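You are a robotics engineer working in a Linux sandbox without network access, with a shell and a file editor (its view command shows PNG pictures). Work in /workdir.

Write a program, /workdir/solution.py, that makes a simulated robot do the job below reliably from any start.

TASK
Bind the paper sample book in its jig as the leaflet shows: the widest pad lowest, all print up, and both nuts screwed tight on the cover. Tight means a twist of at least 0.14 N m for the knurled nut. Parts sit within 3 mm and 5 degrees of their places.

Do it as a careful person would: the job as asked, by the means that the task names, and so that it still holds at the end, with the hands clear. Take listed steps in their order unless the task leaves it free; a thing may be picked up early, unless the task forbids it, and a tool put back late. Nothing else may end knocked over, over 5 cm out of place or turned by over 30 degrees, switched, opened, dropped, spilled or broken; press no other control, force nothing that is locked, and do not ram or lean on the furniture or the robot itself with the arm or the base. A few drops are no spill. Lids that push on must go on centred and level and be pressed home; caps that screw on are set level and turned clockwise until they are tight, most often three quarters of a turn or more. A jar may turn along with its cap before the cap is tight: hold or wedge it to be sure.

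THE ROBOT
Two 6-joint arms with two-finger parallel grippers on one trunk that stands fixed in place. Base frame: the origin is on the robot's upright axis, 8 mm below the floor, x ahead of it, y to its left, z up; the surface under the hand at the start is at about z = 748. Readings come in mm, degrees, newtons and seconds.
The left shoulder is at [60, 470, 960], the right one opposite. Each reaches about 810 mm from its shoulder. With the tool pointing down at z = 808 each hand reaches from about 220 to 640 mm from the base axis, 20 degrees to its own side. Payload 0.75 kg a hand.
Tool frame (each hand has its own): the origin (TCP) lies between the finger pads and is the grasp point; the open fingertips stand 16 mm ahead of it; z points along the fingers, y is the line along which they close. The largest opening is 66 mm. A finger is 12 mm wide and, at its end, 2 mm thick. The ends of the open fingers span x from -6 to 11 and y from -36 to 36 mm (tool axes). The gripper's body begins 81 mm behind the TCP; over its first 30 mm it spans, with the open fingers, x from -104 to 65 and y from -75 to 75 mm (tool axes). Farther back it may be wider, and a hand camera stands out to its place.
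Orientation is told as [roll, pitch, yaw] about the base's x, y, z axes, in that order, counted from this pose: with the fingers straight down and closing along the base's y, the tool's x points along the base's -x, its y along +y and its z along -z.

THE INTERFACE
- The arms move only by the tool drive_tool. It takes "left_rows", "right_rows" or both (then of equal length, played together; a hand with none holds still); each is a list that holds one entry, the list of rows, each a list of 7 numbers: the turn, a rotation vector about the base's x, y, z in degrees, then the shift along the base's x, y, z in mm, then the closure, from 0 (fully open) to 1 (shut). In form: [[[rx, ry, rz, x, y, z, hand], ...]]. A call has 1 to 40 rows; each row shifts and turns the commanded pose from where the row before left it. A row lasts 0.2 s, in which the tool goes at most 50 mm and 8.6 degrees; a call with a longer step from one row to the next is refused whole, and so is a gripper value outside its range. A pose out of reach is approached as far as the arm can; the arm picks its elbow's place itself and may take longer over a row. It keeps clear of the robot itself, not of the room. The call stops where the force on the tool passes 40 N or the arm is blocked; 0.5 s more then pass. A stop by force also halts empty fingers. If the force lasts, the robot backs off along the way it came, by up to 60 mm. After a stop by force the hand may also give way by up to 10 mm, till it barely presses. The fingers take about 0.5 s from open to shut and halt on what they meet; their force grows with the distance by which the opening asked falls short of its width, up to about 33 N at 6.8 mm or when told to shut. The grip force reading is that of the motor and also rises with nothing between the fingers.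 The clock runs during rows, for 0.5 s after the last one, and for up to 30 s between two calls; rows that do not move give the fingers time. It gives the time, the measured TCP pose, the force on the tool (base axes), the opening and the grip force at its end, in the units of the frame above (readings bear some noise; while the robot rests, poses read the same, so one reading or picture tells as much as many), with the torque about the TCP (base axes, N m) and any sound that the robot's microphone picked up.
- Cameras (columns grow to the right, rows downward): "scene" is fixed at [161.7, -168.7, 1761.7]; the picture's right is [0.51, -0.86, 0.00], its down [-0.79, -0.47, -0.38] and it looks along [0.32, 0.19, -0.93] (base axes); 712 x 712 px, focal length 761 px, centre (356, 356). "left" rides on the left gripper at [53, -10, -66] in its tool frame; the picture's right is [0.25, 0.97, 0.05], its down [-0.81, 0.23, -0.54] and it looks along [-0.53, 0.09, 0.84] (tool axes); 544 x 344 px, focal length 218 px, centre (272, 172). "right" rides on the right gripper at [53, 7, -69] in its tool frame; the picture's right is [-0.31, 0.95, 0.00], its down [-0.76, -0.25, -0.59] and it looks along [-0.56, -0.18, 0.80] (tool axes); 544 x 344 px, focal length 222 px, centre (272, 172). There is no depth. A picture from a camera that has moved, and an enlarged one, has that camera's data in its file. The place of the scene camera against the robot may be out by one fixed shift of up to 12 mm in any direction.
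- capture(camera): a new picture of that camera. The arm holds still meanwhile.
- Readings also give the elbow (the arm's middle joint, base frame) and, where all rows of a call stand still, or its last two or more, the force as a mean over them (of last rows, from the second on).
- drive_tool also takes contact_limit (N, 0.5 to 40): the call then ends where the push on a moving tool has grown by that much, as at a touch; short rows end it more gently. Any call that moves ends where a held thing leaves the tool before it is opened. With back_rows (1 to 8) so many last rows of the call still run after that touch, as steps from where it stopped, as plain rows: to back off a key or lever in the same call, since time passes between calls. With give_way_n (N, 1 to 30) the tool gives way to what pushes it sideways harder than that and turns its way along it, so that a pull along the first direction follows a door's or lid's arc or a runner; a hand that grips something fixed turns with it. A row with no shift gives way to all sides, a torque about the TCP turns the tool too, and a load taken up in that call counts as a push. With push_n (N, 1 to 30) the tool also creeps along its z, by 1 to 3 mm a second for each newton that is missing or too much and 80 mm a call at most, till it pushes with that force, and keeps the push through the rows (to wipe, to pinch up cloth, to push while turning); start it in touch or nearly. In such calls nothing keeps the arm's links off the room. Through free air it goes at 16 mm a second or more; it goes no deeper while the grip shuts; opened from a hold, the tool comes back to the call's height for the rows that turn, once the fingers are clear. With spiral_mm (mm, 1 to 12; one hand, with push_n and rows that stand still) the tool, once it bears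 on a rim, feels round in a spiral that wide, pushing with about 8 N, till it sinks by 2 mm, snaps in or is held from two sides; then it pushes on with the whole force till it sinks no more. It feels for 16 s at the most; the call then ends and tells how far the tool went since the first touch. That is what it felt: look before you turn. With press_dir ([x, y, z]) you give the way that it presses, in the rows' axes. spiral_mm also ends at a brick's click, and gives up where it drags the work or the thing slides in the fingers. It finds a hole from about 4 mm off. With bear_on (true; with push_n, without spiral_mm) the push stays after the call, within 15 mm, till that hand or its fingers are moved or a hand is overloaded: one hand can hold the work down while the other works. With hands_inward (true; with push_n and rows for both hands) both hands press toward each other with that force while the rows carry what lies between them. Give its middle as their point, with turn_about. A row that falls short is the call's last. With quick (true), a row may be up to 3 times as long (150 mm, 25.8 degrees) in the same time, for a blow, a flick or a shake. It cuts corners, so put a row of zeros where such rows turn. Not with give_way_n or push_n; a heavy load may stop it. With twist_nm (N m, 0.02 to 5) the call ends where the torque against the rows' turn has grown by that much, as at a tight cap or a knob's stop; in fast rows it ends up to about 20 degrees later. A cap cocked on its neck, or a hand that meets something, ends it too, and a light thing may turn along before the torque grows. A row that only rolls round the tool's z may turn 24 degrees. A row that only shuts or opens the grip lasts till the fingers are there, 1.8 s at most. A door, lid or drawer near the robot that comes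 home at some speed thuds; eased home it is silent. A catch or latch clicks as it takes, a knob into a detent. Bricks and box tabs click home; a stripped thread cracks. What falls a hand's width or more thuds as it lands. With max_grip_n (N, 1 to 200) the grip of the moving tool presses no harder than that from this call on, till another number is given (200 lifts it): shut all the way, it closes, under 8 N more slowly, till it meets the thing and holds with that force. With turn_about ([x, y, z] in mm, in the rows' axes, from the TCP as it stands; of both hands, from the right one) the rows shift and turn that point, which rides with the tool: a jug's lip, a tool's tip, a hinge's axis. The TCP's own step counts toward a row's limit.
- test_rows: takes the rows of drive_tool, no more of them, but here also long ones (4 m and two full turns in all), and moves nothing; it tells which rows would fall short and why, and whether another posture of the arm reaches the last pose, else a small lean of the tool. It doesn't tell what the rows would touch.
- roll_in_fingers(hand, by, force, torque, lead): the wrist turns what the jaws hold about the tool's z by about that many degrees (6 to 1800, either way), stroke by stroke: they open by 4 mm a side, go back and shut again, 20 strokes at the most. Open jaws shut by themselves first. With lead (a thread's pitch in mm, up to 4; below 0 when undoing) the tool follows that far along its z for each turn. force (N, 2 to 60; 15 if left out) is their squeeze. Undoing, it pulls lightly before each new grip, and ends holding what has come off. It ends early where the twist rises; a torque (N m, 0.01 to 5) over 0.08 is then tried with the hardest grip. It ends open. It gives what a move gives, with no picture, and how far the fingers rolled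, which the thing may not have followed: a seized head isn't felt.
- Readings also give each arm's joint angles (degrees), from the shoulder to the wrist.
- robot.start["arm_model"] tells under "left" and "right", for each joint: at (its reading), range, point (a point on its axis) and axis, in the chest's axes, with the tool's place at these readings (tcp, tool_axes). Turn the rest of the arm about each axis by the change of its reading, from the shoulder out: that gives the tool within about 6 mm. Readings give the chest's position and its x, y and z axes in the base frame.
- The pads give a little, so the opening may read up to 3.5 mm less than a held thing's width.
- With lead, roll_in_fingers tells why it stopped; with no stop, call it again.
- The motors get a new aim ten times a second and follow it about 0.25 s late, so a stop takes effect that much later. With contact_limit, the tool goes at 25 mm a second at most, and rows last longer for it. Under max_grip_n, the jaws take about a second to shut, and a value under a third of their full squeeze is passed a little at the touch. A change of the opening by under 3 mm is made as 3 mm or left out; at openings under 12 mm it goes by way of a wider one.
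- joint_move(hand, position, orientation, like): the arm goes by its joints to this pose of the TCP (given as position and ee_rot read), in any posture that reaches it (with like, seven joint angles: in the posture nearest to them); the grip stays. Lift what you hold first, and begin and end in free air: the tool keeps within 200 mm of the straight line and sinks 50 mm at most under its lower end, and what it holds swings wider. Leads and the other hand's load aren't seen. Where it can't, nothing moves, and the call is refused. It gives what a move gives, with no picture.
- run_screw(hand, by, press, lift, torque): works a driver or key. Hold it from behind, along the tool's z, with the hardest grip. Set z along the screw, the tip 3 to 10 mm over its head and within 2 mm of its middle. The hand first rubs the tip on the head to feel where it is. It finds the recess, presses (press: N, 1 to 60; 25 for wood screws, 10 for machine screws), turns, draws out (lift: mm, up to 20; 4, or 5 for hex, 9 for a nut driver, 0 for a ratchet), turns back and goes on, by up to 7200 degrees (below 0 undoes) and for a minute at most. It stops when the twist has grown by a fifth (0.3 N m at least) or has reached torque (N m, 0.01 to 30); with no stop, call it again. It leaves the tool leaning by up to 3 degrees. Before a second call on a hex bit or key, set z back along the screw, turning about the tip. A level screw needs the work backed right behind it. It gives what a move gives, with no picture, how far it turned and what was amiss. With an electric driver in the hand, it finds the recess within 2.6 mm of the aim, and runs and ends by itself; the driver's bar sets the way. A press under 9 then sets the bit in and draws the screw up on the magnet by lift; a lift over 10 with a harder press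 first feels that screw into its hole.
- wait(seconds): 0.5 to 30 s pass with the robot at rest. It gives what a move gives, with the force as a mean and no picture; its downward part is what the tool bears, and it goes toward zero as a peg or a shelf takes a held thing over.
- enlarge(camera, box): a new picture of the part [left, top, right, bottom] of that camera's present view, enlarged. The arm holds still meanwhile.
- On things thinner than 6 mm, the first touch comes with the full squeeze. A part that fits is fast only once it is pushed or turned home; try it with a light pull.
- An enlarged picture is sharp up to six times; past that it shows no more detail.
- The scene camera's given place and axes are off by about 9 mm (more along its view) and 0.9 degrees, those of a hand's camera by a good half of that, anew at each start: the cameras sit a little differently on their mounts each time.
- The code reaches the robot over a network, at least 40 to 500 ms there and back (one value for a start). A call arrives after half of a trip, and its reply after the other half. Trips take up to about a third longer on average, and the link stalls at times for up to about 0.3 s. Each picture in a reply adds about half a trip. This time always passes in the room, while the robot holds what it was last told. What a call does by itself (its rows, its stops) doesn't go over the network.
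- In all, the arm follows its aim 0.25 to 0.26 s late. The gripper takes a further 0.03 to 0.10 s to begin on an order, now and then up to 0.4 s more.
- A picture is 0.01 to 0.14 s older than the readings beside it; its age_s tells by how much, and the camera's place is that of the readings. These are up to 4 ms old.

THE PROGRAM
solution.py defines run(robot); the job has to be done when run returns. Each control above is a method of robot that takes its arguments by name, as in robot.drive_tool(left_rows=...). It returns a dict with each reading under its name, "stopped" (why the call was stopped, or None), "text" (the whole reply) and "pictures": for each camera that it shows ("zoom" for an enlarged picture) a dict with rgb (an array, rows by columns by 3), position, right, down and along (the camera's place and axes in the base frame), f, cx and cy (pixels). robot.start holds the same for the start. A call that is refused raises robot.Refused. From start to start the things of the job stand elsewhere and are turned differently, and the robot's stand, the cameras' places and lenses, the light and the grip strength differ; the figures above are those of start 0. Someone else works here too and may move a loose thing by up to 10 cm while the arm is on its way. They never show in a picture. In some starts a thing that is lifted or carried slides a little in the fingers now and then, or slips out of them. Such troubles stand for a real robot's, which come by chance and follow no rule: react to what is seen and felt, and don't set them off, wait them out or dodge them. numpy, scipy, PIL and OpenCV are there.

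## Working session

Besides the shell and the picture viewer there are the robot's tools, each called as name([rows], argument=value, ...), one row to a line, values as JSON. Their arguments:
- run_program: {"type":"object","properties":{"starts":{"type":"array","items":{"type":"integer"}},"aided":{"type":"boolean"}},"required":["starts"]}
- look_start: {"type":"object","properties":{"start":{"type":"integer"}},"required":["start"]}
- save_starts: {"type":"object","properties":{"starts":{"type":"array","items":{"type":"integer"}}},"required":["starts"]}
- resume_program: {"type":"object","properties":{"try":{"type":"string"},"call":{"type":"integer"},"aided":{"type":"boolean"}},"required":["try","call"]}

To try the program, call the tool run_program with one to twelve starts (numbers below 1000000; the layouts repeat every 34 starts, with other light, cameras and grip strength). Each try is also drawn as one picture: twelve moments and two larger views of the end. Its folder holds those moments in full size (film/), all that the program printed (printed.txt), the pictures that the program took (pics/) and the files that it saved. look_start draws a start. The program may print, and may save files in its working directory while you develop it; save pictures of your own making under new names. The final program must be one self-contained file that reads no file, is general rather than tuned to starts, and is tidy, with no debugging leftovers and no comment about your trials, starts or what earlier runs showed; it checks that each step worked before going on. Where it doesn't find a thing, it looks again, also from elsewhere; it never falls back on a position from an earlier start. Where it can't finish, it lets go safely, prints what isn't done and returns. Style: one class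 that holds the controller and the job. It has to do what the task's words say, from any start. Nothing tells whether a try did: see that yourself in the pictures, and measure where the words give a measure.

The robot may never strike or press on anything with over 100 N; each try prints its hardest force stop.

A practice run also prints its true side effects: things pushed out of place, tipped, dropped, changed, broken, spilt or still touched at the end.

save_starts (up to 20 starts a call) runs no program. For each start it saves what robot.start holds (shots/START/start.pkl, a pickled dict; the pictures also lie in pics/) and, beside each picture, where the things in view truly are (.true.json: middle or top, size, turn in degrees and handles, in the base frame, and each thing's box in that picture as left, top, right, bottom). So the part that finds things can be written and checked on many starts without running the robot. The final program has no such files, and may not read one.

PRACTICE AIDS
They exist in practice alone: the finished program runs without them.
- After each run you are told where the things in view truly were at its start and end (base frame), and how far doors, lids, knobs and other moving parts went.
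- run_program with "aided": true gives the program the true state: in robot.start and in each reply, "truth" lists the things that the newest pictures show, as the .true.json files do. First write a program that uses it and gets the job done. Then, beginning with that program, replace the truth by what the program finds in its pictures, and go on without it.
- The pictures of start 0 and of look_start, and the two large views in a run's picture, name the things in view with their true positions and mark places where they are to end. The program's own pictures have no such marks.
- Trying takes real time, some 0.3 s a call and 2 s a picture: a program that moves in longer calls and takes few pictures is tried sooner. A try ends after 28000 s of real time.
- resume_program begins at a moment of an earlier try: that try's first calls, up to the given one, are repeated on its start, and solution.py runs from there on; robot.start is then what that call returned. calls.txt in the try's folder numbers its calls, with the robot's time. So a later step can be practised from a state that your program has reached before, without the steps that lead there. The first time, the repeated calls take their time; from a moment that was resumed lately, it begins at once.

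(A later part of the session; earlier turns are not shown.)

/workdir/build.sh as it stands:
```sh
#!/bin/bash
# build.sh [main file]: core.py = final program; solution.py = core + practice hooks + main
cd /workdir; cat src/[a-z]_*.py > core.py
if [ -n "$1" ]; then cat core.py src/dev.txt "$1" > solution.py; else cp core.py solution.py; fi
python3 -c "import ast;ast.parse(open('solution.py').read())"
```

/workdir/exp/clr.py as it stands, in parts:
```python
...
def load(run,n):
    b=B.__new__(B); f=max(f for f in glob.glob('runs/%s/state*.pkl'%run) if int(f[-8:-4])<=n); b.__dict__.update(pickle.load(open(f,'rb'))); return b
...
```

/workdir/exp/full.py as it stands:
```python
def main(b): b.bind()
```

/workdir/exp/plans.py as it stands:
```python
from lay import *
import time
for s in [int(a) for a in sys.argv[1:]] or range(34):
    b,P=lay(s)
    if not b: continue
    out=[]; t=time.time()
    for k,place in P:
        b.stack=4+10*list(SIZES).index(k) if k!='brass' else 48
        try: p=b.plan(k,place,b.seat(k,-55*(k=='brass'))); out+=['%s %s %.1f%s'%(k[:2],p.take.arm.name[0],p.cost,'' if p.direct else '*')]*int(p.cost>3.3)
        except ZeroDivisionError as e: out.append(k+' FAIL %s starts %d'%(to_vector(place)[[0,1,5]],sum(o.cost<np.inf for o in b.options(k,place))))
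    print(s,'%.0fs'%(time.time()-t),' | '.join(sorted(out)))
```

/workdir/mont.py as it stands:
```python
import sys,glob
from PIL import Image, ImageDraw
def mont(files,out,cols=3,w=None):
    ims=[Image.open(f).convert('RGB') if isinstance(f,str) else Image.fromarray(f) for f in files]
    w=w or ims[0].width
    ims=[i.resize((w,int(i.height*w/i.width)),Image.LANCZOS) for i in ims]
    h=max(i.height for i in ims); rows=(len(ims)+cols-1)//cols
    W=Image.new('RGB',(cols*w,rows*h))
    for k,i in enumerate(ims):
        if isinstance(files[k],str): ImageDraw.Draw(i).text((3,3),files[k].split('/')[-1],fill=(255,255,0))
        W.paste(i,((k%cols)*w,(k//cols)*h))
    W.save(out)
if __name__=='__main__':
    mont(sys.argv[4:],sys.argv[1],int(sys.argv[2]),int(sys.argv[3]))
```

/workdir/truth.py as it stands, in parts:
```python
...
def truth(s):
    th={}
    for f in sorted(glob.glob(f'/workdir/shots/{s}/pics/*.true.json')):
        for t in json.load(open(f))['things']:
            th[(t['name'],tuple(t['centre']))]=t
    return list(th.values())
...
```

```bash
cd /workdir && ./build.sh exp/full.py && cd exp && (PYTHONPATH=$PYTHONPATH:.:.. timeout 560 python3 plans.py $(seq 0 16) > /tmp/p1.txt 2>&1 & PYTHONPATH=$PYTHONPATH:.:.. timeout 560 python3 plans.py $(seq 17 33) > /tmp/p2.txt 2>&1; wait); cat /tmp/p1.txt /tmp/p2.txt
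```

```text
0 4s ye l 3.6
1 7s 
2 8s 
3 6s 
4 6s 
5 8s 
6 3s 
7 11s 
9 5s bl l inf
10 5s 
11 4s br r 4.6
12 6s 
13 5s 
14 12s da r 3.7*
15 6s pi l inf
16 3s 
17 3s 
18 5s 
19 5s 
20 8s 
21 4s br r 3.5
22 8s 
23 5s 
24 10s 
25 3s br l inf
26 4s br r 4.8
27 4s gr l inf
28 3s br l 3.4 | br r 3.8
29 4s ye l inf
30 9s br l inf | pi r 3.8*
31 7s bl r 3.9*
32 5s 
33 7s 
```

```bash
cd /workdir && cat truth.py; ls shots/0 shots/0/pics; python3 -c "
import json
d=json.load(open('shots/0/pics/000_scene.true.json'))
print(json.dumps(d)[:3000])"
```

```text
import json,glob,pickle,numpy as np
def truth(s):
    th={}
    for f in sorted(glob.glob(f'/workdir/shots/{s}/pics/*.true.json')):
        for t in json.load(open(f))['things']:
            th[(t['name'],tuple(t['centre']))]=t
    return list(th.values())
def start(s): return pickle.load(open(f'/workdir/shots/{s}/start.pkl','rb'))
shots/0:
pics
start.pkl

shots/0/pics:
000_left.json
000_left.png
000_left.true.json
000_right.json
000_right.png
000_right.true.json
000_scene.json
000_scene.png
000_scene.true.json
{"time_s": 0.0, "things": [{"name": "sample pad", "centre": [497.0, -214.0, 753.0], "size": [149.0, 52.0, 9.0], "yaw": 90.0, "tilt": 0, "foot_top_z": [748.0, 757.0], "box": [482, 416, 571, 499]}, {"name": "sample pad", "centre": [338.0, 320.0, 764.0], "size": [149.0, 47.0, 9.0], "yaw": 91.0, "tilt": 8, "foot_top_z": [748.0, 779.0], "box": [70, 329, 166, 395]}, {"name": "sample pad", "centre": [687.0, 237.0, 753.0], "size": [149.0, 41.0, 9.0], "yaw": -22.0, "tilt": 0, "foot_top_z": [748.0, 757.0], "box": [267, 171, 333, 231]}, {"name": "sample pad", "centre": [299.0, -234.0, 761.0], "size": [149.0, 35.0, 9.0], "yaw": 44.0, "tilt": 7, "foot_top_z": [748.0, 774.0], "box": [440, 574, 489, 660]}, {"name": "front cover", "centre":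 [323.0, 0.0, 750.0], "size": [149.0, 30.0, 4.0], "yaw": -59.0, "tilt": 0, "foot_top_z": [748.0, 752.0], "box": [251, 473, 364, 496]}, {"name": "knurled nut", "centre": [586.0, -353.0, 755.0], "size": [21.0, 21.0, 13.0], "yaw": 63.0, "tilt": 0, "foot_top_z": [748.0, 761.0], "box": [627, 441, 644, 457]}, {"name": "knurled nut", "centre": [524.0, -75.0, 755.0], "size": [21.0, 21.0, 13.0], "yaw": 2.0, "tilt": 0, "foot_top_z": [748.0, 761.0], "box": [423, 379, 438, 395]}, {"name": "paper rest", "centre": [352.0, -262.0, 754.0], "size": [125.0, 164.0, 12.0], "yaw": -96.0, "tilt": 0, "foot_top_z": [748.0, 760.0], "box": [418, 540, 572, 655]}, {"name": "back board", "centre": [440.0, -24.0, 782.0], "size": [149.0, 52.0, 52.0], "yaw": -96.0, "tilt": 0, "foot_top_z": [756.0, 808.0], "box": [314, 374, 401, 458]}, {"name": "paper rest", "centre": [453.0, 254.0, 754.0], "size": [125.0, 249.0, 12.0], "yaw": -87.0, "tilt": 180, "foot_top_z": [748.0, 760.0], "box": [137, 234, 286, 412]}, {"name": "leaflet", "centre": [693.0, -48.0, 890.0], "size": [448.0, 205.0, 283.0], "yaw": -96.0, "tilt": 0, "foot_top_z": [748.0, 1031.0], "box": [306, 51, 706, 426]}]}
```

```bash
cd /workdir && python3 -c "
from truth import *
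import os,collections
C=collections.defaultdict(list)
for s in sorted(int(x) for x in os.listdir('shots')):
    for t in truth(s):
        C[t['name']].append((t.get('tilt'),s))
for k,v in C.items():
    print(k,len(v),sorted(collections.Counter(a for a,_ in v).items(),key=lambda x:str(x)))
"
python3 mont.py pics/a.png 1 900 start0/pics/000_scene.png
```

```text
sample pad 164 [(0, 95), (1, 2), (10, 2), (11, 2), (13, 2), (14, 1), (15, 1), (18, 1), (19, 1), (2, 2), (20, 3), (23, 3), (28, 4), (3, 1), (4, 2), (5, 1), (6, 10), (7, 20), (8, 7), (9, 4)]
front cover 41 [(0, 25), (15, 1), (2, 1), (5, 5), (6, 3), (7, 3), (8, 2), (9, 1)]
knurled nut 80 [(0, 80)]
paper rest 81 [(0, 70), (180, 11)]
back board 41 [(0, 41)]
leaflet 26 [(0, 26)]
rocket fin 2 [(0, 2)]
horn piece 1 [(0, 1)]
dinosaur skull 4 [(0, 4)]
neck frill 1 [(0, 1)]
small leg frame 2 [(0, 2)]
leg holder 1 [(0, 1)]
large leg frame 2 [(0, 2)]
```

View /workdir/pics/a.png

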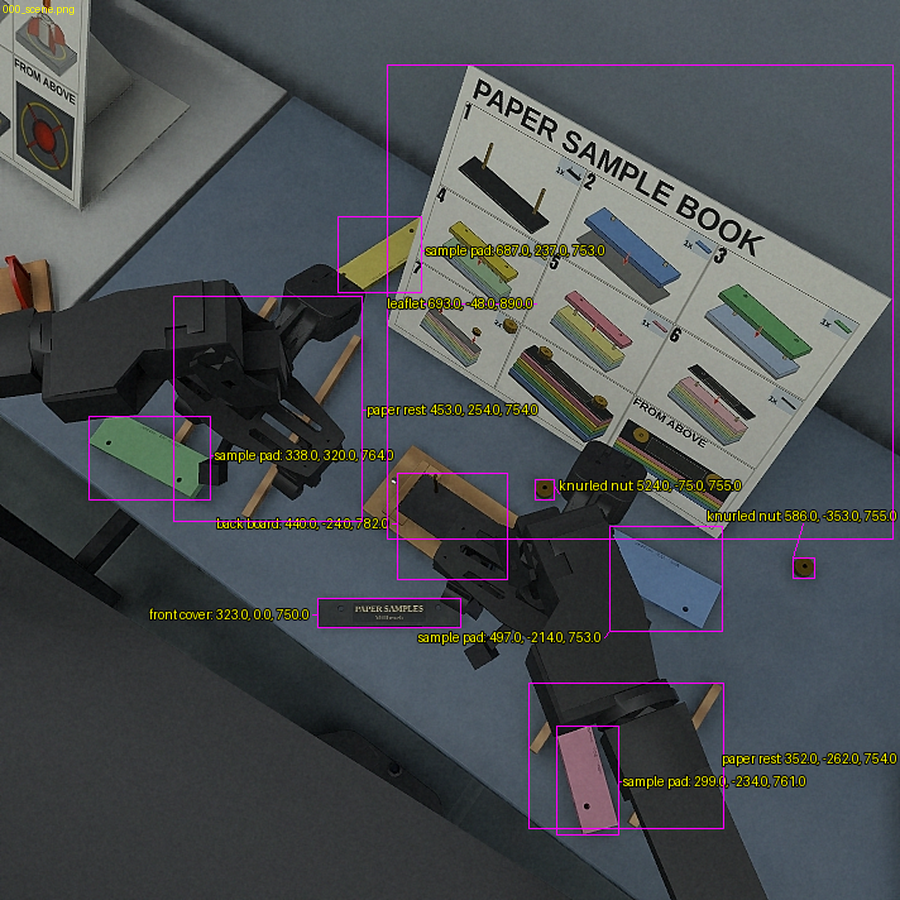

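run_program(starts=[201,217,218,219,220,221,222,223,224,225,226,227], aided=true)

```text
start 201: the program ran to its end; ended at 2456 s after 1526 calls; force stops 0; side effects: none; picture: runs/049_start201/film.png
truly, at the start (base frame, mm): sample pad middle [662.0, -430.0, 748.0], turned 34.0 degrees; sample pad middle [298.0, 213.0, 759.0], turned 93.0 degrees; sample pad middle [550.0, 114.0, 757.0], turned 98.0 degrees; sample pad middle [429.0, -281.0, 758.0], turned -168.0 degrees; front cover middle [432.0, 238.0, 756.0], turned 117.0 degrees; knurled nut middle [348.0, -116.0, 750.0], turned -39.0 degrees; knurled nut middle [534.0, -94.0, 750.0], turned -143.0 degrees; paper rest middle [407.0, -351.0, 749.0], turned -84.0 degrees; back board middle [431.0, -88.0, 779.0], turned -93.0 degrees; paper rest middle [408.0, 163.0, 749.0], turned -86.0 degrees; leaflet middle [685.0, -101.0, 878.0], turned -93.0 degrees
truly, at the end (base frame, mm): sample pad middle [431.0, -88.0, 760.0], turned -93.0 degrees; sample pad middle [434.0, -88.0, 770.0], turned -93.0 degrees; sample pad middle [436.0, -88.0, 779.0], turned -93.0 degrees; sample pad middle [439.0, -89.0, 789.0], turned -93.0 degrees; front cover middle [443.0, -89.0, 796.0], turned -93.0 degrees; knurled nut middle [451.0, -35.0, 805.0], turned -152.0 degrees; knurled nut middle [445.0, -143.0, 805.0], turned -9.0 degrees; large leg frame middle [452.0, -671.0, 808.0], turned -46.0 degrees; small leg frame middle [410.0, -712.0, 802.0], turned -46.0 degrees; paper rest middle [407.0, -351.0, 749.0], turned -85.0 degrees; neck frill middle [368.0, -754.0, 788.0], turned -46.0 degrees; dinosaur skull middle [300.0, -768.0, 772.0], turned -46.0 degrees; leg holder middle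 [389.0, -733.0, 751.0], turned -46.0 degrees
The book is bound and both nuts are tight.

start 217: the program ran to its end; ended at 2809 s after 1653 calls; force stops 0; side effects: none; picture: runs/049_start217/film.png
truly, at the start (base frame, mm): sample pad middle [355.0, -236.0, 762.0], turned -85.0 degrees; sample pad middle [368.0, 280.0, 758.0], turned 43.0 degrees; sample pad middle [669.0, 313.0, 757.0], turned -158.0 degrees; sample pad middle [651.0, -362.0, 750.0], turned -14.0 degrees; front cover middle [359.0, 52.0, 748.0], turned -60.0 degrees; knurled nut middle [428.0, -376.0, 752.0], turned -9.0 degrees; knurled nut middle [344.0, -137.0, 752.0], turned 38.0 degrees; paper rest middle [399.0, -253.0, 751.0], turned -93.0 degrees; back board middle [474.0, -12.0, 780.0], turned -93.0 degrees; leaflet middle [714.0, -65.0, 882.0], turned -91.0 degrees
truly, at the end (base frame, mm): sample pad middle [474.0, -12.0, 762.0], turned -93.0 degrees; sample pad middle [477.0, -12.0, 771.0], turned -94.0 degrees; sample pad middle [480.0, -12.0, 781.0], turned -94.0 degrees; sample pad middle [482.0, -12.0, 791.0], turned -94.0 degrees; front cover middle [485.0, -12.0, 797.0], turned -93.0 degrees; knurled nut middle [487.0, -66.0, 806.0], turned 41.0 degrees; knurled nut middle [493.0, 40.0, 806.0], turned 149.0 degrees; small leg frame middle [493.0, -708.0, 805.0], turned -63.0 degrees; dinosaur skull middle [371.0, -728.0, 775.0], turned -63.0 degrees; large leg frame middle [546.0, -682.0, 811.0], turned -63.0 degrees; neck frill middle [440.0, -735.0, 791.0], turned -63.0 degrees; leg holder middle [467.0, -722.0, 753.0], turned -63.0 degrees; paper rest middle [399.0, -253.0, 751.0], turned -93.0 degrees
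The book is bound and both nuts are tight.

start 218: the program ran to its end; ended at 2386 s after 1432 calls; force stops 0; side effects: none; picture: runs/049_start218/film.png
truly, at the start (base frame, mm): sample pad middle [417.0, -177.0, 747.0], turned -138.0 degrees; sample pad middle [343.0, 295.0, 748.0], turned -31.0 degrees; sample pad middle [520.0, 397.0, 748.0], turned -134.0 degrees; sample pad middle [403.0, -43.0, 741.0], turned 13.0 degrees; front cover middle [561.0, 12.0, 733.0], turned 80.0 degrees; knurled nut middle [642.0, -197.0, 738.0], turned 154.0 degrees; knurled nut middle [593.0, -121.0, 738.0], turned 1.0 degrees; paper rest middle [457.0, -208.0, 738.0], turned -52.0 degrees; back board middle [473.0, 84.0, 766.0], turned -84.0 degrees; paper rest middle [436.0, 344.0, 737.0], turned -97.0 degrees
truly, at the end (base frame, mm): sample pad middle [474.0, 84.0, 748.0], turned -84.0 degrees; sample pad middle [476.0, 84.0, 757.0], turned -84.0 degrees; sample pad middle [478.0, 84.0, 766.0], turned -84.0 degrees; sample pad middle [482.0, 85.0, 776.0], turned -84.0 degrees; front cover middle [484.0, 85.0, 782.0], turned -84.0 degrees; knurled nut middle [484.0, 137.0, 791.0], turned -133.0 degrees; dinosaur skull middle [487.0, -593.0, 761.0], turned -51.0 degrees; rocket fin middle [265.0, 724.0, 758.0], turned -84.0 degrees; rocket fin middle [312.0, 730.0, 758.0], turned -84.0 degrees; rocket fin middle [218.0, 719.0, 758.0], turned -84.0 degrees; neck frill middle [558.0, -584.0, 778.0], turned -51.0 degrees; paper rest middle [436.0, 344.0, 737.0], turned -97.0 degrees; rocket fin middle [171.0, 714.0, 758.0], turned -84.0 degrees; fin holder middle [241.0, 722.0, 737.0], turned -84.0 degrees; small leg frame middle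 [605.0, -546.0, 793.0], turned -51.0 degrees
The book is bound and both nuts are tight.

start 219: the program ran to its end; ended at 2375 s after 1519 calls; force stops 0; side effects: none; picture: runs/049_start219/film.png
truly, at the start (base frame, mm): sample pad middle [378.0, 60.0, 752.0], turned -79.0 degrees; sample pad middle [419.0, 396.0, 764.0], turned 49.0 degrees; sample pad middle [376.0, 227.0, 759.0], turned -10.0 degrees; sample pad middle [585.0, -26.0, 752.0], turned 93.0 degrees; front cover middle [563.0, 320.0, 758.0], turned 121.0 degrees; knurled nut middle [612.0, -200.0, 754.0], turned 48.0 degrees; knurled nut middle [580.0, -264.0, 754.0], turned 3.0 degrees; paper rest middle [440.0, 336.0, 753.0], turned -80.0 degrees; back board middle [489.0, 77.0, 783.0], turned -89.0 degrees; paper rest middle [440.0, -220.0, 754.0], turned -138.0 degrees; leaflet middle [743.0, 80.0, 890.0], turned -89.0 degrees
truly, at the end (base frame, mm): sample pad middle [489.0, 77.0, 764.0], turned -90.0 degrees; sample pad middle [492.0, 76.0, 774.0], turned -90.0 degrees; sample pad middle [494.0, 77.0, 784.0], turned -90.0 degrees; sample pad middle [498.0, 76.0, 794.0], turned -90.0 degrees; front cover middle [500.0, 77.0, 801.0], turned -90.0 degrees; knurled nut middle [506.0, 131.0, 810.0], turned 70.0 degrees; knurled nut middle [506.0, 22.0, 810.0], turned -74.0 degrees; horn piece middle [415.0, -588.0, 782.0], turned -108.0 degrees; dinosaur skull middle [446.0, -493.0, 777.0], turned -108.0 degrees; neck frill middle [491.0, -548.0, 793.0], turned -108.0 degrees; rocket fin middle [311.0, 696.0, 776.0], turned -64.0 degrees; small leg frame middle [548.0, -567.0, 808.0], turned -108.0 degrees; rocket fin middle [358.0, 719.0, 776.0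], turned -64.0 degrees; paper rest middle [441.0, 336.0, 753.0], turned -80.0 degrees; leg holder middle [520.0, -557.0, 755.0], turned -108.0 degrees; rocket fin middle [405.0, 742.0, 776.0], turned -64.0 degrees
The book is bound and both nuts are tight.

start 220: the program ran to its end; ended at 2619 s after 1586 calls; force stops 0; side effects: none; picture: runs/049_start220/film.png
truly, at the start (base frame, mm): sample pad middle [616.0, -315.0, 743.0], turned 116.0 degrees; sample pad middle [361.0, 104.0, 751.0], turned 108.0 degrees; sample pad middle [556.0, 311.0, 750.0], turned -67.0 degrees; sample pad middle [376.0, -82.0, 743.0], turned 131.0 degrees; front cover middle [455.0, 267.0, 750.0], turned -62.0 degrees; knurled nut middle [590.0, -56.0, 745.0], turned -92.0 degrees; knurled nut middle [525.0, -354.0, 745.0], turned 124.0 degrees; paper rest middle [446.0, -251.0, 744.0], turned -85.0 degrees; paper rest middle [423.0, 219.0, 744.0], turned -81.0 degrees; back board middle [491.0, -1.0, 774.0], turned -85.0 degrees
truly, at the end (base frame, mm): sample pad middle [491.0, -2.0, 755.0], turned -86.0 degrees; sample pad middle [494.0, -1.0, 765.0], turned -85.0 degrees; sample pad middle [497.0, -1.0, 775.0], turned -85.0 degrees; sample pad middle [499.0, -1.0, 785.0], turned -86.0 degrees; front cover middle [502.0, 0.0, 792.0], turned -86.0 degrees; knurled nut middle [503.0, 55.0, 801.0], turned -92.0 degrees; knurled nut middle [512.0, -55.0, 801.0], turned -12.0 degrees; horn piece middle [436.0, -698.0, 771.0], turned -139.0 degrees; dinosaur skull middle [508.0, -635.0, 766.0], turned -139.0 degrees; neck frill middle [519.0, -702.0, 782.0], turned -139.0 degrees
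The book is bound and both nuts are tight.

start 221: the program ran to its end; ended at 2249 s after 1394 calls; force stops 0; side effects: none; picture: runs/049_start221/film.png
truly, at the start (base frame, mm): sample pad middle [505.0, -415.0, 740.0], turned 12.0 degrees; sample pad middle [349.0, -11.0, 744.0], turned 55.0 degrees; sample pad middle [518.0, 188.0, 748.0], turned 84.0 degrees; sample pad middle [500.0, -260.0, 753.0], turned -159.0 degrees; front cover middle [421.0, 172.0, 748.0], turned -90.0 degrees; knurled nut middle [638.0, -367.0, 742.0], turned 38.0 degrees; knurled nut middle [568.0, 47.0, 742.0], turned -18.0 degrees; paper rest middle [482.0, -257.0, 741.0], turned -107.0 degrees; back board middle [470.0, -31.0, 771.0], turned -84.0 degrees; paper rest middle [422.0, 267.0, 741.0], turned -136.0 degrees; leaflet middle [722.0, -4.0, 873.0], turned -84.0 degrees
truly, at the end (base frame, mm): sample pad middle [470.0, -30.0, 752.0], turned -84.0 degrees; sample pad middle [472.0, -30.0, 762.0], turned -84.0 degrees; sample pad middle [475.0, -30.0, 771.0], turned -84.0 degrees; sample pad middle [478.0, -30.0, 781.0], turned -84.0 degrees; front cover middle [481.0, -29.0, 788.0], turned -84.0 degrees; knurled nut middle [492.0, -82.0, 797.0], turned 51.0 degrees; knurled nut middle [480.0, 25.0, 797.0], turned 27.0 degrees; rocket fin middle [275.0, 643.0, 763.0], turned -126.0 degrees; fin holder middle [296.0, 628.0, 741.0], turned -126.0 degrees; rocket fin middle [235.0, 672.0, 763.0], turned -126.0 degrees; small leg frame middle [562.0, -703.0, 797.0], turned -42.0 degrees; large leg frame middle [602.0, -658.0, 803.0], turned -42.0 degrees
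The book is bound and both nuts are tight.

start 222: the program ran to its end; ended at 2173 s after 1387 calls; force stops 0; side effects: none; picture: runs/049_start222/film.png
truly, at the start (base frame, mm): sample pad middle [474.0, -384.0, 759.0], turned 102.0 degrees; sample pad middle [362.0, -41.0, 765.0], turned -79.0 degrees; sample pad middle [407.0, 337.0, 763.0], turned 51.0 degrees; sample pad middle [320.0, -231.0, 753.0], turned 59.0 degrees; front cover middle [449.0, 184.0, 761.0], turned 62.0 degrees; knurled nut middle [340.0, -80.0, 755.0], turned -155.0 degrees; knurled nut middle [390.0, -46.0, 755.0], turned -108.0 degrees; paper rest middle [464.0, 244.0, 754.0], turned -106.0 degrees; back board middle [463.0, -39.0, 783.0], turned -95.0 degrees; paper rest middle [422.0, -315.0, 754.0], turned -129.0 degrees
truly, at the end (base frame, mm): sample pad middle [463.0, -39.0, 765.0], turned -95.0 degrees; sample pad middle [466.0, -39.0, 775.0], turned -96.0 degrees; sample pad middle [469.0, -39.0, 784.0], turned -95.0 degrees; sample pad middle [472.0, -39.0, 794.0], turned -95.0 degrees; front cover middle [474.0, -39.0, 801.0], turned -95.0 degrees; knurled nut middle [474.0, -94.0, 810.0], turned -49.0 degrees; knurled nut middle [484.0, 13.0, 810.0], turned -40.0 degrees; dinosaur skull middle [346.0, -593.0, 779.0], turned -115.0 degrees; neck frill middle [386.0, -655.0, 796.0], turned -115.0 degrees; small leg frame middle [443.0, -681.0, 811.0], turned -115.0 degrees; horn piece middle [302.0, -687.0, 784.0], turned -115.0 degrees; large leg frame middle [499.0, -708.0, 817.0], turned -115.0 degrees; leg holder middle [414.0, -668.0, 757.0], turned -115.0 degrees; paper rest middle [421.0, -315.0, 754.0], turned -130.0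 degrees
The book is bound and both nuts are tight.

start 223: the program ran to its end; ended at 2807 s after 1525 calls; force stops 0; side effects: none; picture: runs/049_start223/film.png
truly, at the start (base frame, mm): sample pad middle [443.0, -136.0, 760.0], turned 2.0 degrees; sample pad middle [343.0, 328.0, 752.0], turned -59.0 degrees; sample pad middle [508.0, 294.0, 762.0], turned -156.0 degrees; sample pad middle [482.0, -320.0, 760.0], turned -75.0 degrees; front cover middle [360.0, 51.0, 749.0], turned 104.0 degrees; knurled nut middle [558.0, -262.0, 754.0], turned -126.0 degrees; knurled nut middle [584.0, -129.0, 754.0], turned 171.0 degrees; paper rest middle [439.0, -215.0, 753.0], turned -88.0 degrees; paper rest middle [478.0, 266.0, 753.0], turned -103.0 degrees; back board middle [494.0, 32.0, 783.0], turned -88.0 degrees; leaflet middle [738.0, 78.0, 881.0], turned -89.0 degrees
truly, at the end (base frame, mm): sample pad middle [494.0, 32.0, 764.0], turned -88.0 degrees; sample pad middle [498.0, 32.0, 773.0], turned -88.0 degrees; sample pad middle [500.0, 32.0, 783.0], turned -88.0 degrees; sample pad middle [503.0, 32.0, 793.0], turned -88.0 degrees; front cover middle [506.0, 32.0, 800.0], turned -88.0 degrees; knurled nut middle [514.0, -23.0, 809.0], turned 77.0 degrees; knurled nut middle [510.0, 87.0, 809.0], turned 18.0 degrees; dinosaur skull middle [399.0, -579.0, 775.0], turned -92.0 degrees; neck frill middle [456.0, -618.0, 791.0], turned -92.0 degrees; horn piece middle [396.0, -676.0, 780.0], turned -92.0 degrees; small leg frame middle [514.0, -619.0, 805.0], turned -92.0 degrees; rocket fin middle [284.0, 685.0, 774.0], turned -88.0 degrees; rocket fin middle [334.0, 687.0, 774.0], turned -88.0 degrees; rocket fin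 middle [235.0, 683.0, 774.0], turned -88.0 degrees; rocket fin middle [384.0, 689.0, 774.0], turned -88.0 degrees; fin holder middle [309.0, 686.0, 753.0], turned -88.0 degrees
The book is bound and both nuts are tight.

start 224: the program ran to its end; ended at 2211 s after 1359 calls; force stops 0; side effects: none; picture: runs/049_start224/film.png
truly, at the start (base frame, mm): sample pad middle [468.0, -277.0, 750.0], turned -168.0 degrees; sample pad middle [442.0, 217.0, 760.0], turned 146.0 degrees; sample pad middle [639.0, 238.0, 750.0], turned 161.0 degrees; sample pad middle [404.0, -431.0, 750.0], turned -14.0 degrees; front cover middle [551.0, 66.0, 756.0], turned -90.0 degrees; knurled nut middle [330.0, -32.0, 752.0], turned -24.0 degrees; knurled nut middle [381.0, -28.0, 752.0], turned -54.0 degrees; paper rest middle [466.0, 181.0, 752.0], turned -102.0 degrees; back board middle [452.0, -49.0, 779.0], turned -97.0 degrees; paper rest middle [372.0, -267.0, 752.0], turned -97.0 degrees; leaflet middle [692.0, -129.0, 889.0], turned -96.0 degrees
truly, at the end (base frame, mm): sample pad middle [452.0, -50.0, 762.0], turned -97.0 degrees; sample pad middle [455.0, -50.0, 771.0], turned -97.0 degrees; sample pad middle [457.0, -50.0, 780.0], turned -97.0 degrees; sample pad middle [460.0, -50.0, 789.0], turned -97.0 degrees; front cover middle [462.0, -51.0, 796.0], turned -97.0 degrees; knurled nut middle [461.0, -103.0, 804.0], turned 76.0 degrees; knurled nut middle [474.0, -1.0, 804.0], turned 172.0 degrees; dinosaur skull middle [352.0, -596.0, 774.0], turned -151.0 degrees; neck frill middle [348.0, -663.0, 789.0], turned -151.0 degrees; horn piece middle [270.0, -642.0, 778.0], turned -151.0 degrees; small leg frame middle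 [376.0, -712.0, 803.0], turned -151.0 degrees; fin holder middle [425.0, 605.0, 752.0], turned -111.0 degrees; large leg frame middle [403.0, -762.0, 808.0], turned -151.0 degrees; leg holder middle [362.0, -688.0, 753.0], turned -151.0 degrees; paper rest middle [372.0, -267.0, 752.0], turned -97.0 degrees
The book is bound and both nuts are tight.

start 225: the program ran to its end; ended at 1922 s after 1232 calls; force stops 0; side effects: none; picture: runs/049_start225/film.png
truly, at the start (base frame, mm): sample pad middle [474.0, -235.0, 752.0], turned -85.0 degrees; sample pad middle [321.0, 404.0, 755.0], turned -104.0 degrees; sample pad middle [491.0, 434.0, 745.0], turned -13.0 degrees; sample pad middle [293.0, 42.0, 745.0], turned 72.0 degrees; front cover middle [360.0, 354.0, 753.0], turned -102.0 degrees; knurled nut middle [502.0, 186.0, 747.0], turned -94.0 degrees; knurled nut middle [620.0, -190.0, 747.0], turned 77.0 degrees; paper rest middle [375.0, -224.0, 746.0], turned -169.0 degrees; back board middle [416.0, 77.0, 775.0], turned -88.0 degrees; paper rest middle [361.0, 315.0, 746.0], turned -89.0 degrees; leaflet middle [669.0, 36.0, 867.0], turned -92.0 degrees
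truly, at the end (base frame, mm): sample pad middle [416.0, 77.0, 756.0], turned -88.0 degrees; sample pad middle [418.0, 77.0, 766.0], turned -88.0 degrees; sample pad middle [422.0, 77.0, 776.0], turned -88.0 degrees; sample pad middle [424.0, 78.0, 785.0], turned -88.0 degrees; front cover middle [427.0, 78.0, 792.0], turned -88.0 degrees; knurled nut middle [431.0, 131.0, 801.0], turned 128.0 degrees; knurled nut middle [434.0, 24.0, 801.0], turned -57.0 degrees; small leg frame middle [450.0, -597.0, 801.0], turned -88.0 degrees; dinosaur skull middle [327.0, -563.0, 770.0], turned -88.0 degrees; neck frill middle [389.0, -599.0, 787.0], turned -88.0 degrees; large leg frame middle [510.0, -595.0, 807.0], turned -88.0 degrees; horn piece middle [331.0, -664.0, 775.0], turned -88.0 degrees; leg holder middle [420.0, -598.0, 748.0], turned -88.0 degrees; paper rest middle [361.0, 316.0, 746.0], turned -89.0 degrees; fin holder middle [186.0, 743.0, 746.0], turned -50.0 degrees
The book is bound and both nuts are tight.

start 226: the program ran to its end; ended at 2378 s after 1325 calls; force stops 0; side effects: none; picture: runs/049_start226/film.png
truly, at the start (base frame, mm): sample pad middle [564.0, -291.0, 759.0], turned -41.0 degrees; sample pad middle [356.0, 352.0, 760.0], turned 79.0 degrees; sample pad middle [546.0, 277.0, 760.0], turned -104.0 degrees; sample pad middle [331.0, -37.0, 747.0], turned 99.0 degrees; front cover middle [458.0, 302.0, 754.0], turned -88.0 degrees; knurled nut middle [327.0, 151.0, 749.0], turned 125.0 degrees; knurled nut middle [382.0, -59.0, 749.0], turned -41.0 degrees; back board middle [454.0, 59.0, 776.0], turned -94.0 degrees; paper rest middle [459.0, 327.0, 749.0], turned -113.0 degrees; leaflet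 middle [719.0, 123.0, 871.0], turned -94.0 degrees; paper rest middle [526.0, -199.0, 749.0], turned -126.0 degrees
truly, at the end (base frame, mm): sample pad middle [455.0, 60.0, 758.0], turned -94.0 degrees; sample pad middle [457.0, 60.0, 767.0], turned -94.0 degrees; sample pad middle [460.0, 59.0, 777.0], turned -94.0 degrees; sample pad middle [463.0, 59.0, 786.0], turned -94.0 degrees; front cover middle [465.0, 59.0, 792.0], turned -94.0 degrees; knurled nut middle [474.0, 109.0, 801.0], turned -20.0 degrees; neck frill middle [395.0, -576.0, 792.0], turned -113.0 degrees; dinosaur skull middle [351.0, -513.0, 774.0], turned -113.0 degrees; small leg frame middle [455.0, -601.0, 808.0], turned -113.0 degrees; large leg frame middle [515.0, -627.0, 814.0], turned -113.0 degrees; horn piece middle [291.0, -674.0, 773.0], turned -94.0 degrees; leg holder middle [425.0, -589.0, 751.0], turned -113.0 degrees; paper rest middle [458.0, 327.0, 749.0], turned -113.0 degrees
The book is bound and both nuts are tight.

start 227: the program ran to its end; ended at 1976 s after 1265 calls; force stops 0; side effects: none; picture: runs/049_start227/film.png
truly, at the start (base frame, mm): sample pad middle [371.0, -169.0, 752.0], turned 3.0 degrees; sample pad middle [332.0, 324.0, 760.0], turned 126.0 degrees; sample pad middle [353.0, 51.0, 749.0], turned -51.0 degrees; sample pad middle [556.0, -152.0, 749.0], turned -109.0 degrees; front cover middle [412.0, 392.0, 757.0], turned 129.0 degrees; knurled nut middle [319.0, -18.0, 751.0], turned -114.0 degrees; knurled nut middle [585.0, 135.0, 751.0], turned -121.0 degrees; paper rest middle [422.0, 334.0, 750.0], turned -71.0 degrees; back board middle [468.0, 37.0, 778.0], turned -87.0 degrees; paper rest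 middle [412.0, -195.0, 750.0], turned -91.0 degrees; rocket fin middle [362.0, 657.0, 773.0], turned -99.0 degrees; rocket fin middle [312.0, 665.0, 773.0], turned -99.0 degrees; fin holder middle [286.0, 669.0, 750.0], turned -99.0 degrees
truly, at the end (base frame, mm): sample pad middle [468.0, 38.0, 760.0], turned -88.0 degrees; sample pad middle [471.0, 38.0, 770.0], turned -88.0 degrees; sample pad middle [473.0, 38.0, 779.0], turned -88.0 degrees; sample pad middle [475.0, 38.0, 788.0], turned -88.0 degrees; front cover middle [479.0, 38.0, 795.0], turned -87.0 degrees; knurled nut middle [486.0, -14.0, 803.0], turned -83.0 degrees; knurled nut middle [481.0, 90.0, 803.0], turned -89.0 degrees; dinosaur skull middle [426.0, -658.0, 776.0], turned -47.0 degrees; fin holder middle [286.0, 669.0, 750.0], turned -99.0 degrees; small leg frame middle [548.0, -599.0, 809.0], turned -47.0 degrees; neck frill middle [501.0, -643.0, 794.0], turned -47.0 degrees; large leg frame middle [595.0, -554.0, 815.0], turned -47.0 degrees; paper rest middle [422.0, 334.0, 750.0], turned -71.0 degrees; leg holder middle [525.0, -621.0, 753.0], turned -47.0 degrees; horn piece middle [500.0, -736.0, 781.0], turned -47.0 degrees
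The book is bound and both nuts are tight.
```

```bash
cd /workdir && python3 summ.py 049 && python3 exp/yaw.py 049 | cut -c1-200 | head -40; cp -r src src_049
```

```text
201 | br r20 ASIDE@106 | bl r-20* | bl r5 e15 s22 | gr l30 e17 s17 SURVEY@346 | ye l-30* | ye r10 e17 s0 e12 s12 | pi r15 e16 s7 | da l25 e17 s14 | br r15 e45 t17/0 pk23 OK SURVEY@1112 | br r12 MISS@1120 | br r12 e27 t10/0 pk28 OK t5/0 [1526 2456s] e
217 | bl r20 e13 s20 | gr l20 !!163 MISS@166 | gr l25 e19 s14 | ye l25* | ye l25 e16 s13 | pi r15* | pi r20 !!375 e5 LOST@378 NOSEAT@387 SURVEY@408 | pi r20 e16 s12 | da r20 e19 s4 | br r30 e28 t27/0 pk23 OK | br r15 e29 t21/0 pk18 OK t5/0 [1653 2809s] e
218 | bl r10* | bl l5 e16 s20 | gr l0 e19 s15 | ye l10 e15 s19 | pi r15* | pi l10 e17 s11 | da r30* | da l15 e16 s4 | br r25* | br l15 e27 t12/0 pk19 OK | br r30 e30 t21/0 pk14 OK t6/0 [1432 2386s] e
219 | bl l15 e15 s23 | gr l10 e17 s0 e12 s0 e14 s0 e16 s0 e12 s31 | ye l5 e17 s14 | pi l-35 DRAWN@360 | pi r25* | pi l15 e18 s9 | da l15 e18 s5 | br r22* | br l7 e28 t11/0 pk18 OK | br r28 e26 t28/0 pk18 OK t8/0 [1519 2375s] e
220 | br r35 ASIDE@99 | bl r25 e19 s26 | gr l15 e14 s0 e14 s15 | ye l20 !!289 e5 LOST@292 NOSEAT@301 | ye l25 e16 s14 | pi r30 e18 s7 | da l25 e16 s5 e20 s11 | br r32 e29 t21/0 pk15 OK | br r20 e28 t24/0 pk17 OK t6/0 [1586 2619s] e
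221 | br l32 ASIDE@109 | bl r20 !!146 MISS@149 | bl r20 e18 s21 | gr r10 e16 s19 | ye l0* | ye l25 e17 s14 | pi r-15 e15 s9 | da l30 e16 s0 | br l20 e26 t22/0 pk19 OK | br r18 e27 t15/0 pk20 OK t6/0 [1394 2249s] e
222 | bl r5 e15 s21 | gr r15 e15 s17 | ye l35 e20 s14 | pi r15 e16 s11 | da l25 e14 s9 | br r25 e29 t28/0 pk29 OK | br r12 e27 t12/0 pk22 OK t4/0 [1387 2173s] e
223 | bl r0* | bl r25 e14 s25 | gr l30 e14 s15 | ye l15 e17 s10 | pi r-30 e14 s11 | da l20 e16 s5 | br r40 e28 t20/0 pk22 OK | br r22 e25 t28/0 pk24 OK t6/0 [1525 2807s] e
224 | bl r10 e17 s21 | gr l10* | gr r15 e18 s14 | ye l-15* | ye r15 e18 s11 | pi r15 e16 s9 | da l35 e18 s0 e15 s4 | br r20 e45 t22/0 pk20 OK | br r10 e30 t10/0 pk22 OK t6/0 [1359 2211s] e
225 | bl r20 e18 s23 | gr l-5 e15 s15 | ye l5 e15 s26 | pi l10 e15 s0 e13 s7 | da l10 e19 s4 | br l10 e41 t12/0 pk21 OK | br r32 e31 t11/0 pk20 OK t7/0 [1232 1922s] e
226 | bl r25* | bl r25 e17 s19 | gr l10 e16 s18 | ye l10 e15 s31 | pi l0 e15 s9 | da l15 e15 s5 | br l12 e40 t10/0 pk20 OK | br r22 e28 t21/0 pk17 OK t7/0 [1325 2378s] e
227 | bl r25 e15 s23 | gr l15 e18 s14 | ye l-10 e15 s13 | pi r30 !!290 MISS@293 | pi r30 e17 s16 | da l25 e17 s13 | br l20 e28 t10/0 pk21 OK | br r20 e26 t21/0 pk19 OK t4/0 [1265 1976s] e
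201 grip 34 L10 a14pk32 c3[43,43,-2]pk12 v3[0,0,0]pk32 | L0 a7pk31 c3[43,44,0]pk13 v2[0,0]pk31
217 grip 34 L20 a24pk32 c3[43,39,-8]pk16 v2[0,0]pk29 | L10 a18pk24 c3[44,42,-1]pk9 v3[-1,0,0]pk29
218 grip 22 L0 a9pk20 c3[35,42,-6]pk11 v4[0,0,-1,0]pk27 | L25 a18pk22 c3[43,45,0]pk15 v2[0,0]pk21
219 grip 27 L0 a8pk23 c3[40,42,-7]pk13 v3[0,0,0]pk24 | L25 a25pk21 c3[45,35,5]pk18 v5[1,0,-1,1,0]pk27
220 grip 30 L15 a18pk23 c3[44,36,-12]pk12 v3[0,0,0]pk25 | L20 a21pk24 c3[43,45,0]pk17 v3[0,0,0]pk24
221 grip 31 L20 a19pk23 c3[42,43,-6]pk15 v3[0,0,0]pk32 | L5 a12pk21 c3[43,44,0]pk12 v3[0,0,0]pk27
222 grip 34 L20 a25pk36 c3[43,44,-4]pk19 v2[1,0]pk36 | L0 a9pk29 c3[43,42,0]pk12 v2[0,0]pk32
223 grip 24 L10 a17pk28 c3[37,43,-9]pk14 v3[0,-1,0]pk28 | L25 a25pk31 c3[44,41,-1]pk18 v3[0,0,0]pk22
224 grip 31 L20 a19pk21 c3[43,41,-3]pk14 v3[0,0,0]pk25 | L0 a7pk23 c3[44,41,0]pk9 v3[0,0,0]pk28
225 grip 31 L0 a9pk23 c3[37,42,-8]pk14 v3[0,0,0]pk27 | L0 a8pk26 c3[40,34,0]pk11 v4[0,0,0,0]pk33
226 grip 24 L0 a7pk21 c3[41,43,-10]pk11 v4[0,0,0,0]pk25 | L20 a18pk27 c3[43,44,-1]pk12 v3[0,0,-1]pk29
227 grip 34 L0 a7pk26 c3[43,44,-6]pk12 v2[0,0]pk29 | L25 a18pk23 c3[37,44,0]pk19 v2[0,0]pk29
```

View /workdir/runs/049_start226/film.png

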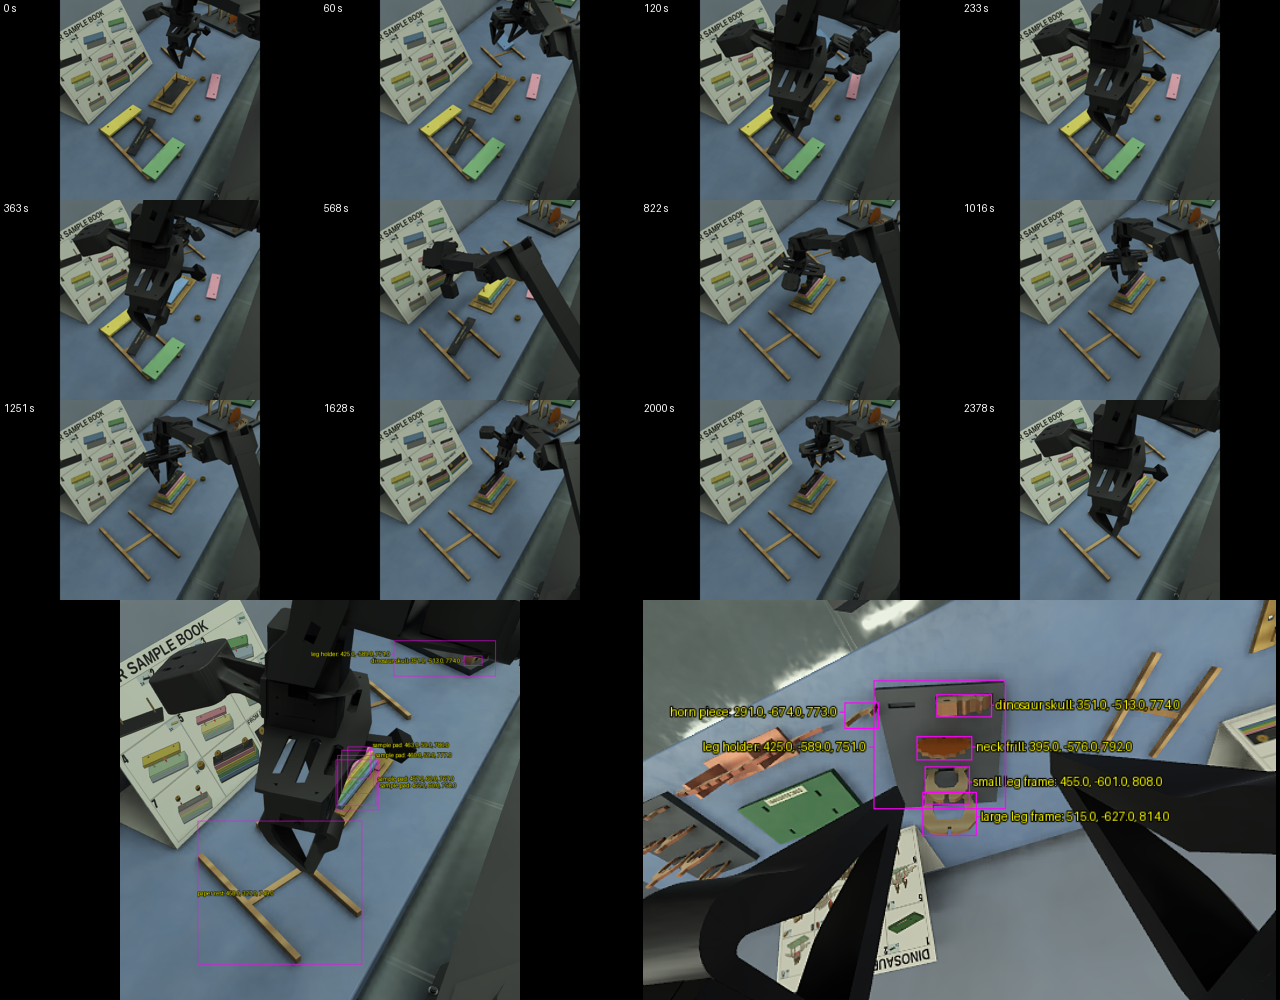

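```bash
cd /workdir && ls -d src_* && diff -r src src_049 && echo same; ls runs/049_start226 | head -30; ls runs/049_start226/pics | wc -l; df -h . | tail -1
```

```text
src_037
src_040
src_044
src_047
src_049
same
calls.txt
d0422_measure_nut.pkl
d0425_grip.pkl
d0427_grip.pkl
d0436_measure_held.pkl
d0438_measure_held.pkl
d0446_measure_held.pkl
d0452_measure_held.pkl
d0461_measure_held.pkl
d0466_measure_held.pkl
d0476_measure_held.pkl
d0485_check_seat.pkl
d0631_check_seat.pkl
d0688_check_seat.pkl
d0764_measure_nut.pkl
d0767_grip.pkl
d0769_grip.pkl
d0777_measure_held.pkl
d0779_measure_held.pkl
d0788_measure_held.pkl
d0794_measure_held.pkl
d0805_measure_held.pkl
d0814_check_seat.pkl
d0890_check_seat.pkl
d0974_check_seat.pkl
d1056_check_seat.pkl
d1118_check_seat.pkl
d1252_check_seat.pkl
d1324_check_seat.pkl
f0085_19_measure.jpg
526
/dev/vda        252G   23G   59G  28% /
```

```bash
cd /workdir && ls runs/049_start226/ | grep -v '^d' | tr '\n' ' ' | cut -c1-2500; echo; ls runs/049_start226/pics | sed -n 80,130p | tr '\n' ' '; cat mont.py
```

```text
calls.txt f0085_19_measure.jpg f0085_20_measure.jpg f0085_21_measure.jpg f0085_22_measure.jpg f0085_23_measure.jpg f0085_24_measure.jpg f0092_25_measure.jpg f0092_26_measure.jpg f0092_27_measure.jpg f0092_28_measure.jpg f0092_29_measure.jpg f0092_30_measure.jpg f0095_31_grip.jpg f0097_32_grip.jpg f0106_33_measure_held.jpg f0106_34_measure_held.jpg f0108_35_measure_held.jpg f0108_36_measure_held.jpg f0123_37_measure.jpg f0123_38_measure.jpg f0123_39_measure.jpg f0123_40_measure.jpg f0123_41_measure.jpg f0123_42_measure.jpg f0126_43_grip.jpg f0128_44_grip.jpg f0137_45_measure_held.jpg f0137_46_measure_held.jpg f0140_post.jpg f0141_post.jpg f0143_47_measure_held.jpg f0143_48_measure_held.jpg f0154_49_measure_held.jpg f0154_50_measure_held.jpg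 f0159_51_measure_held.jpg f0159_52_measure_held.jpg f0162_53_measure_held.jpg f0162_54_measure_held.jpg f0165_55_measure_held.jpg f0165_56_measure_held.jpg f0169_57_measure_held.jpg f0169_58_measure_held.jpg f0173_59_measure_held.jpg f0173_60_measure_held.jpg f0182_63_check_seat.jpg f0182_64_check_seat.jpg f0182_65_check_seat.jpg f0182_66_check_seat.jpg f0182_67_check_seat.jpg f0182_68_check_seat.jpg f0182_69_check_seat.jpg f0182_70_check_seat.jpg f0188_71_measure.jpg f0188_72_measure.jpg f0188_73_measure.jpg f0188_74_measure.jpg f0188_75_measure.jpg f0188_76_measure.jpg f0191_77_grip.jpg f0193_78_grip.jpg f0202_79_measure_held.jpg f0202_80_measure_held.jpg f0205_post_none.jpg f0206_post.jpg f0208_81_measure_held.jpg f0208_82_measure_held.jpg f0218_83_measure_held.jpg f0218_84_measure_held.jpg f0220_85_measure_held.jpg f0220_86_measure_held.jpg f0228_87_measure_held.jpg f0228_88_measure_held.jpg f0233_89_measure_held.jpg f0233_90_measure_held.jpg f0236_91_measure_held.jpg f0236_92_measure_held.jpg f0245_100_check_seat.jpg f0245_95_check_seat.jpg f0245_96_check_seat.jpg f0245_97_check_seat.jpg f0245_98_check_seat.jpg f0245_99_check_seat.jpg f0250_101_measure.jpg f0250_102_measure.jpg f0250_103_measure.jpg f0250_104_measure.jpg f0250_105_measure.jpg f0250_106_measure.jpg f0253_107_grip.jpg f0255_108_grip.jpg f0263_109_measure_held.jpg f0263_110_measure_held.jpg f0266_post_none.jpg f0267_post.jpg f0269_111_measure_held.jpg f0269_112_measure_held.jpg f0278_113_measure_held.jpg f0278_114_measure_held.jpg f0281_115_measure_held.jpg f0281_116_measure_held.jpg f0285_117_measure_held.jpg f0285_118_measure_held.jpg f0292_119_measure_held.jpg f0292_120_measure_held.jpg f0299_121_measure_held.jpg f0299_122_measure_held.jpg f0304_123

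079_right.png 081_right.json 081_right.png 084_right.json 084_right.png 086_right.json 086_right.png 089_right.json 089_right.png 093_left.json 093_left.png 095_left.json 095_left.png 097_left.json 097_left.png 1001_zoom.json 1001_zoom.png 100_left.json 100_left.png 1018_zoom.json 1018_zoom.png 102_left.json 102_left.png 1033_zoom.json 1033_zoom.png 1034_zoom.json 1034_zoom.png 1036_zoom.json 1036_zoom.png 1037_zoom.json 1037_zoom.png 1039_zoom.json 1039_zoom.png 1052_zoom.json 1052_zoom.png 1066_zoom.json 1066_zoom.png 106_right.json 106_right.png 1079_zoom.json 1079_zoom.png 107_zoom.json 107_zoom.png 1098_zoom.json 1098_zoom.png 109_zoom.json 109_zoom.png 1117_zoom.json 1117_zoom.png 1118_zoom.json 1118_zoom.png import sys,glob
from PIL import Image, ImageDraw
def mont(files,out,cols=3,w=None):
    ims=[Image.open(f).convert('RGB') if isinstance(f,str) else Image.fromarray(f) for f in files]
    w=w or ims[0].width
    ims=[i.resize((w,int(i.height*w/i.width)),Image.LANCZOS) for i in ims]
    h=max(i.height for i in ims); rows=(len(ims)+cols-1)//cols
    W=Image.new('RGB',(cols*w,rows*h))
    for k,i in enumerate(ims):
        if isinstance(files[k],str): ImageDraw.Draw(i).text((3,3),files[k].split('/')[-1],fill=(255,255,0))
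        W.paste(i,((k%cols)*w,(k//cols)*h))
    W.save(out)
if __name__=='__main__':
    mont(sys.argv[4:],sys.argv[1],int(sys.argv[2]),int(sys.argv[3]))
```

```bash
cd /workdir && cat replay.py; d=runs/049_start226; python3 mont.py pics/a.png 1 1300 $d/f0092_29_measure.jpg $d/f0188_75_measure.jpg $d/f0250_105_measure.jpg
```

```text
"""replay.py run [n]: feeds a run's recorded replies to solution.py's code offline (in /tmp/rp)."""
import sys,os,glob,pickle,json,numpy as np
from PIL import Image
class End(BaseException): pass
class Replay:
    class Refused(Exception): pass
    def __init__(s,run,n=10**9):
        s.R=pickle.load(open(run+'/rec.pkl','rb')); s.start=s.R[0][2]; s.i=0; s.n=n
        s.F=[f for f in sorted(glob.glob(run+'/pics/*.png'),key=lambda f:int(f.split('/')[-1].split('_')[0])) if int(f.split('/')[-1].split('_')[0])]
    def __getattr__(s,name):
        def f(**k):
            s.i+=1
            if s.i>=min(len(s.R),s.n+1) or s.R[s.i][0]!=name: raise End(s.i)
            r=s.R[s.i][2]
            for p in r['pictures'].values():
                while not np.allclose(json.load(open(s.F[0][:-3]+'json'))['position'],p['position'],atol=.2): s.F.pop(0)
                p['rgb']=np.array(Image.open(s.F.pop(0)).convert('RGB'))
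            return r
        return f
def replay(run,n=10**9):
    run=os.path.abspath(run); sys.path.insert(0,'/workdir'); import solution as S
    os.system('rm -rf /tmp/rp; mkdir -p /tmp/rp'); os.chdir('/tmp/rp'); S.LOG[0]=open('log.txt','w'); b=S.BookBinder(S.Spy(Replay(run,n))); b.views=[]
    look=b.look
    def lk(*a,**k): v=look(*a,**k); v.n=b.robot.n; b.views.append(v); return v
    b.look=lk; S.dump=lambda b:None
    try: S.main(b)
    except End as e: print('replay ended at',e)
    return S,b
if __name__=='__main__': replay(sys.argv[1],*map(int,sys.argv[2:]))
```

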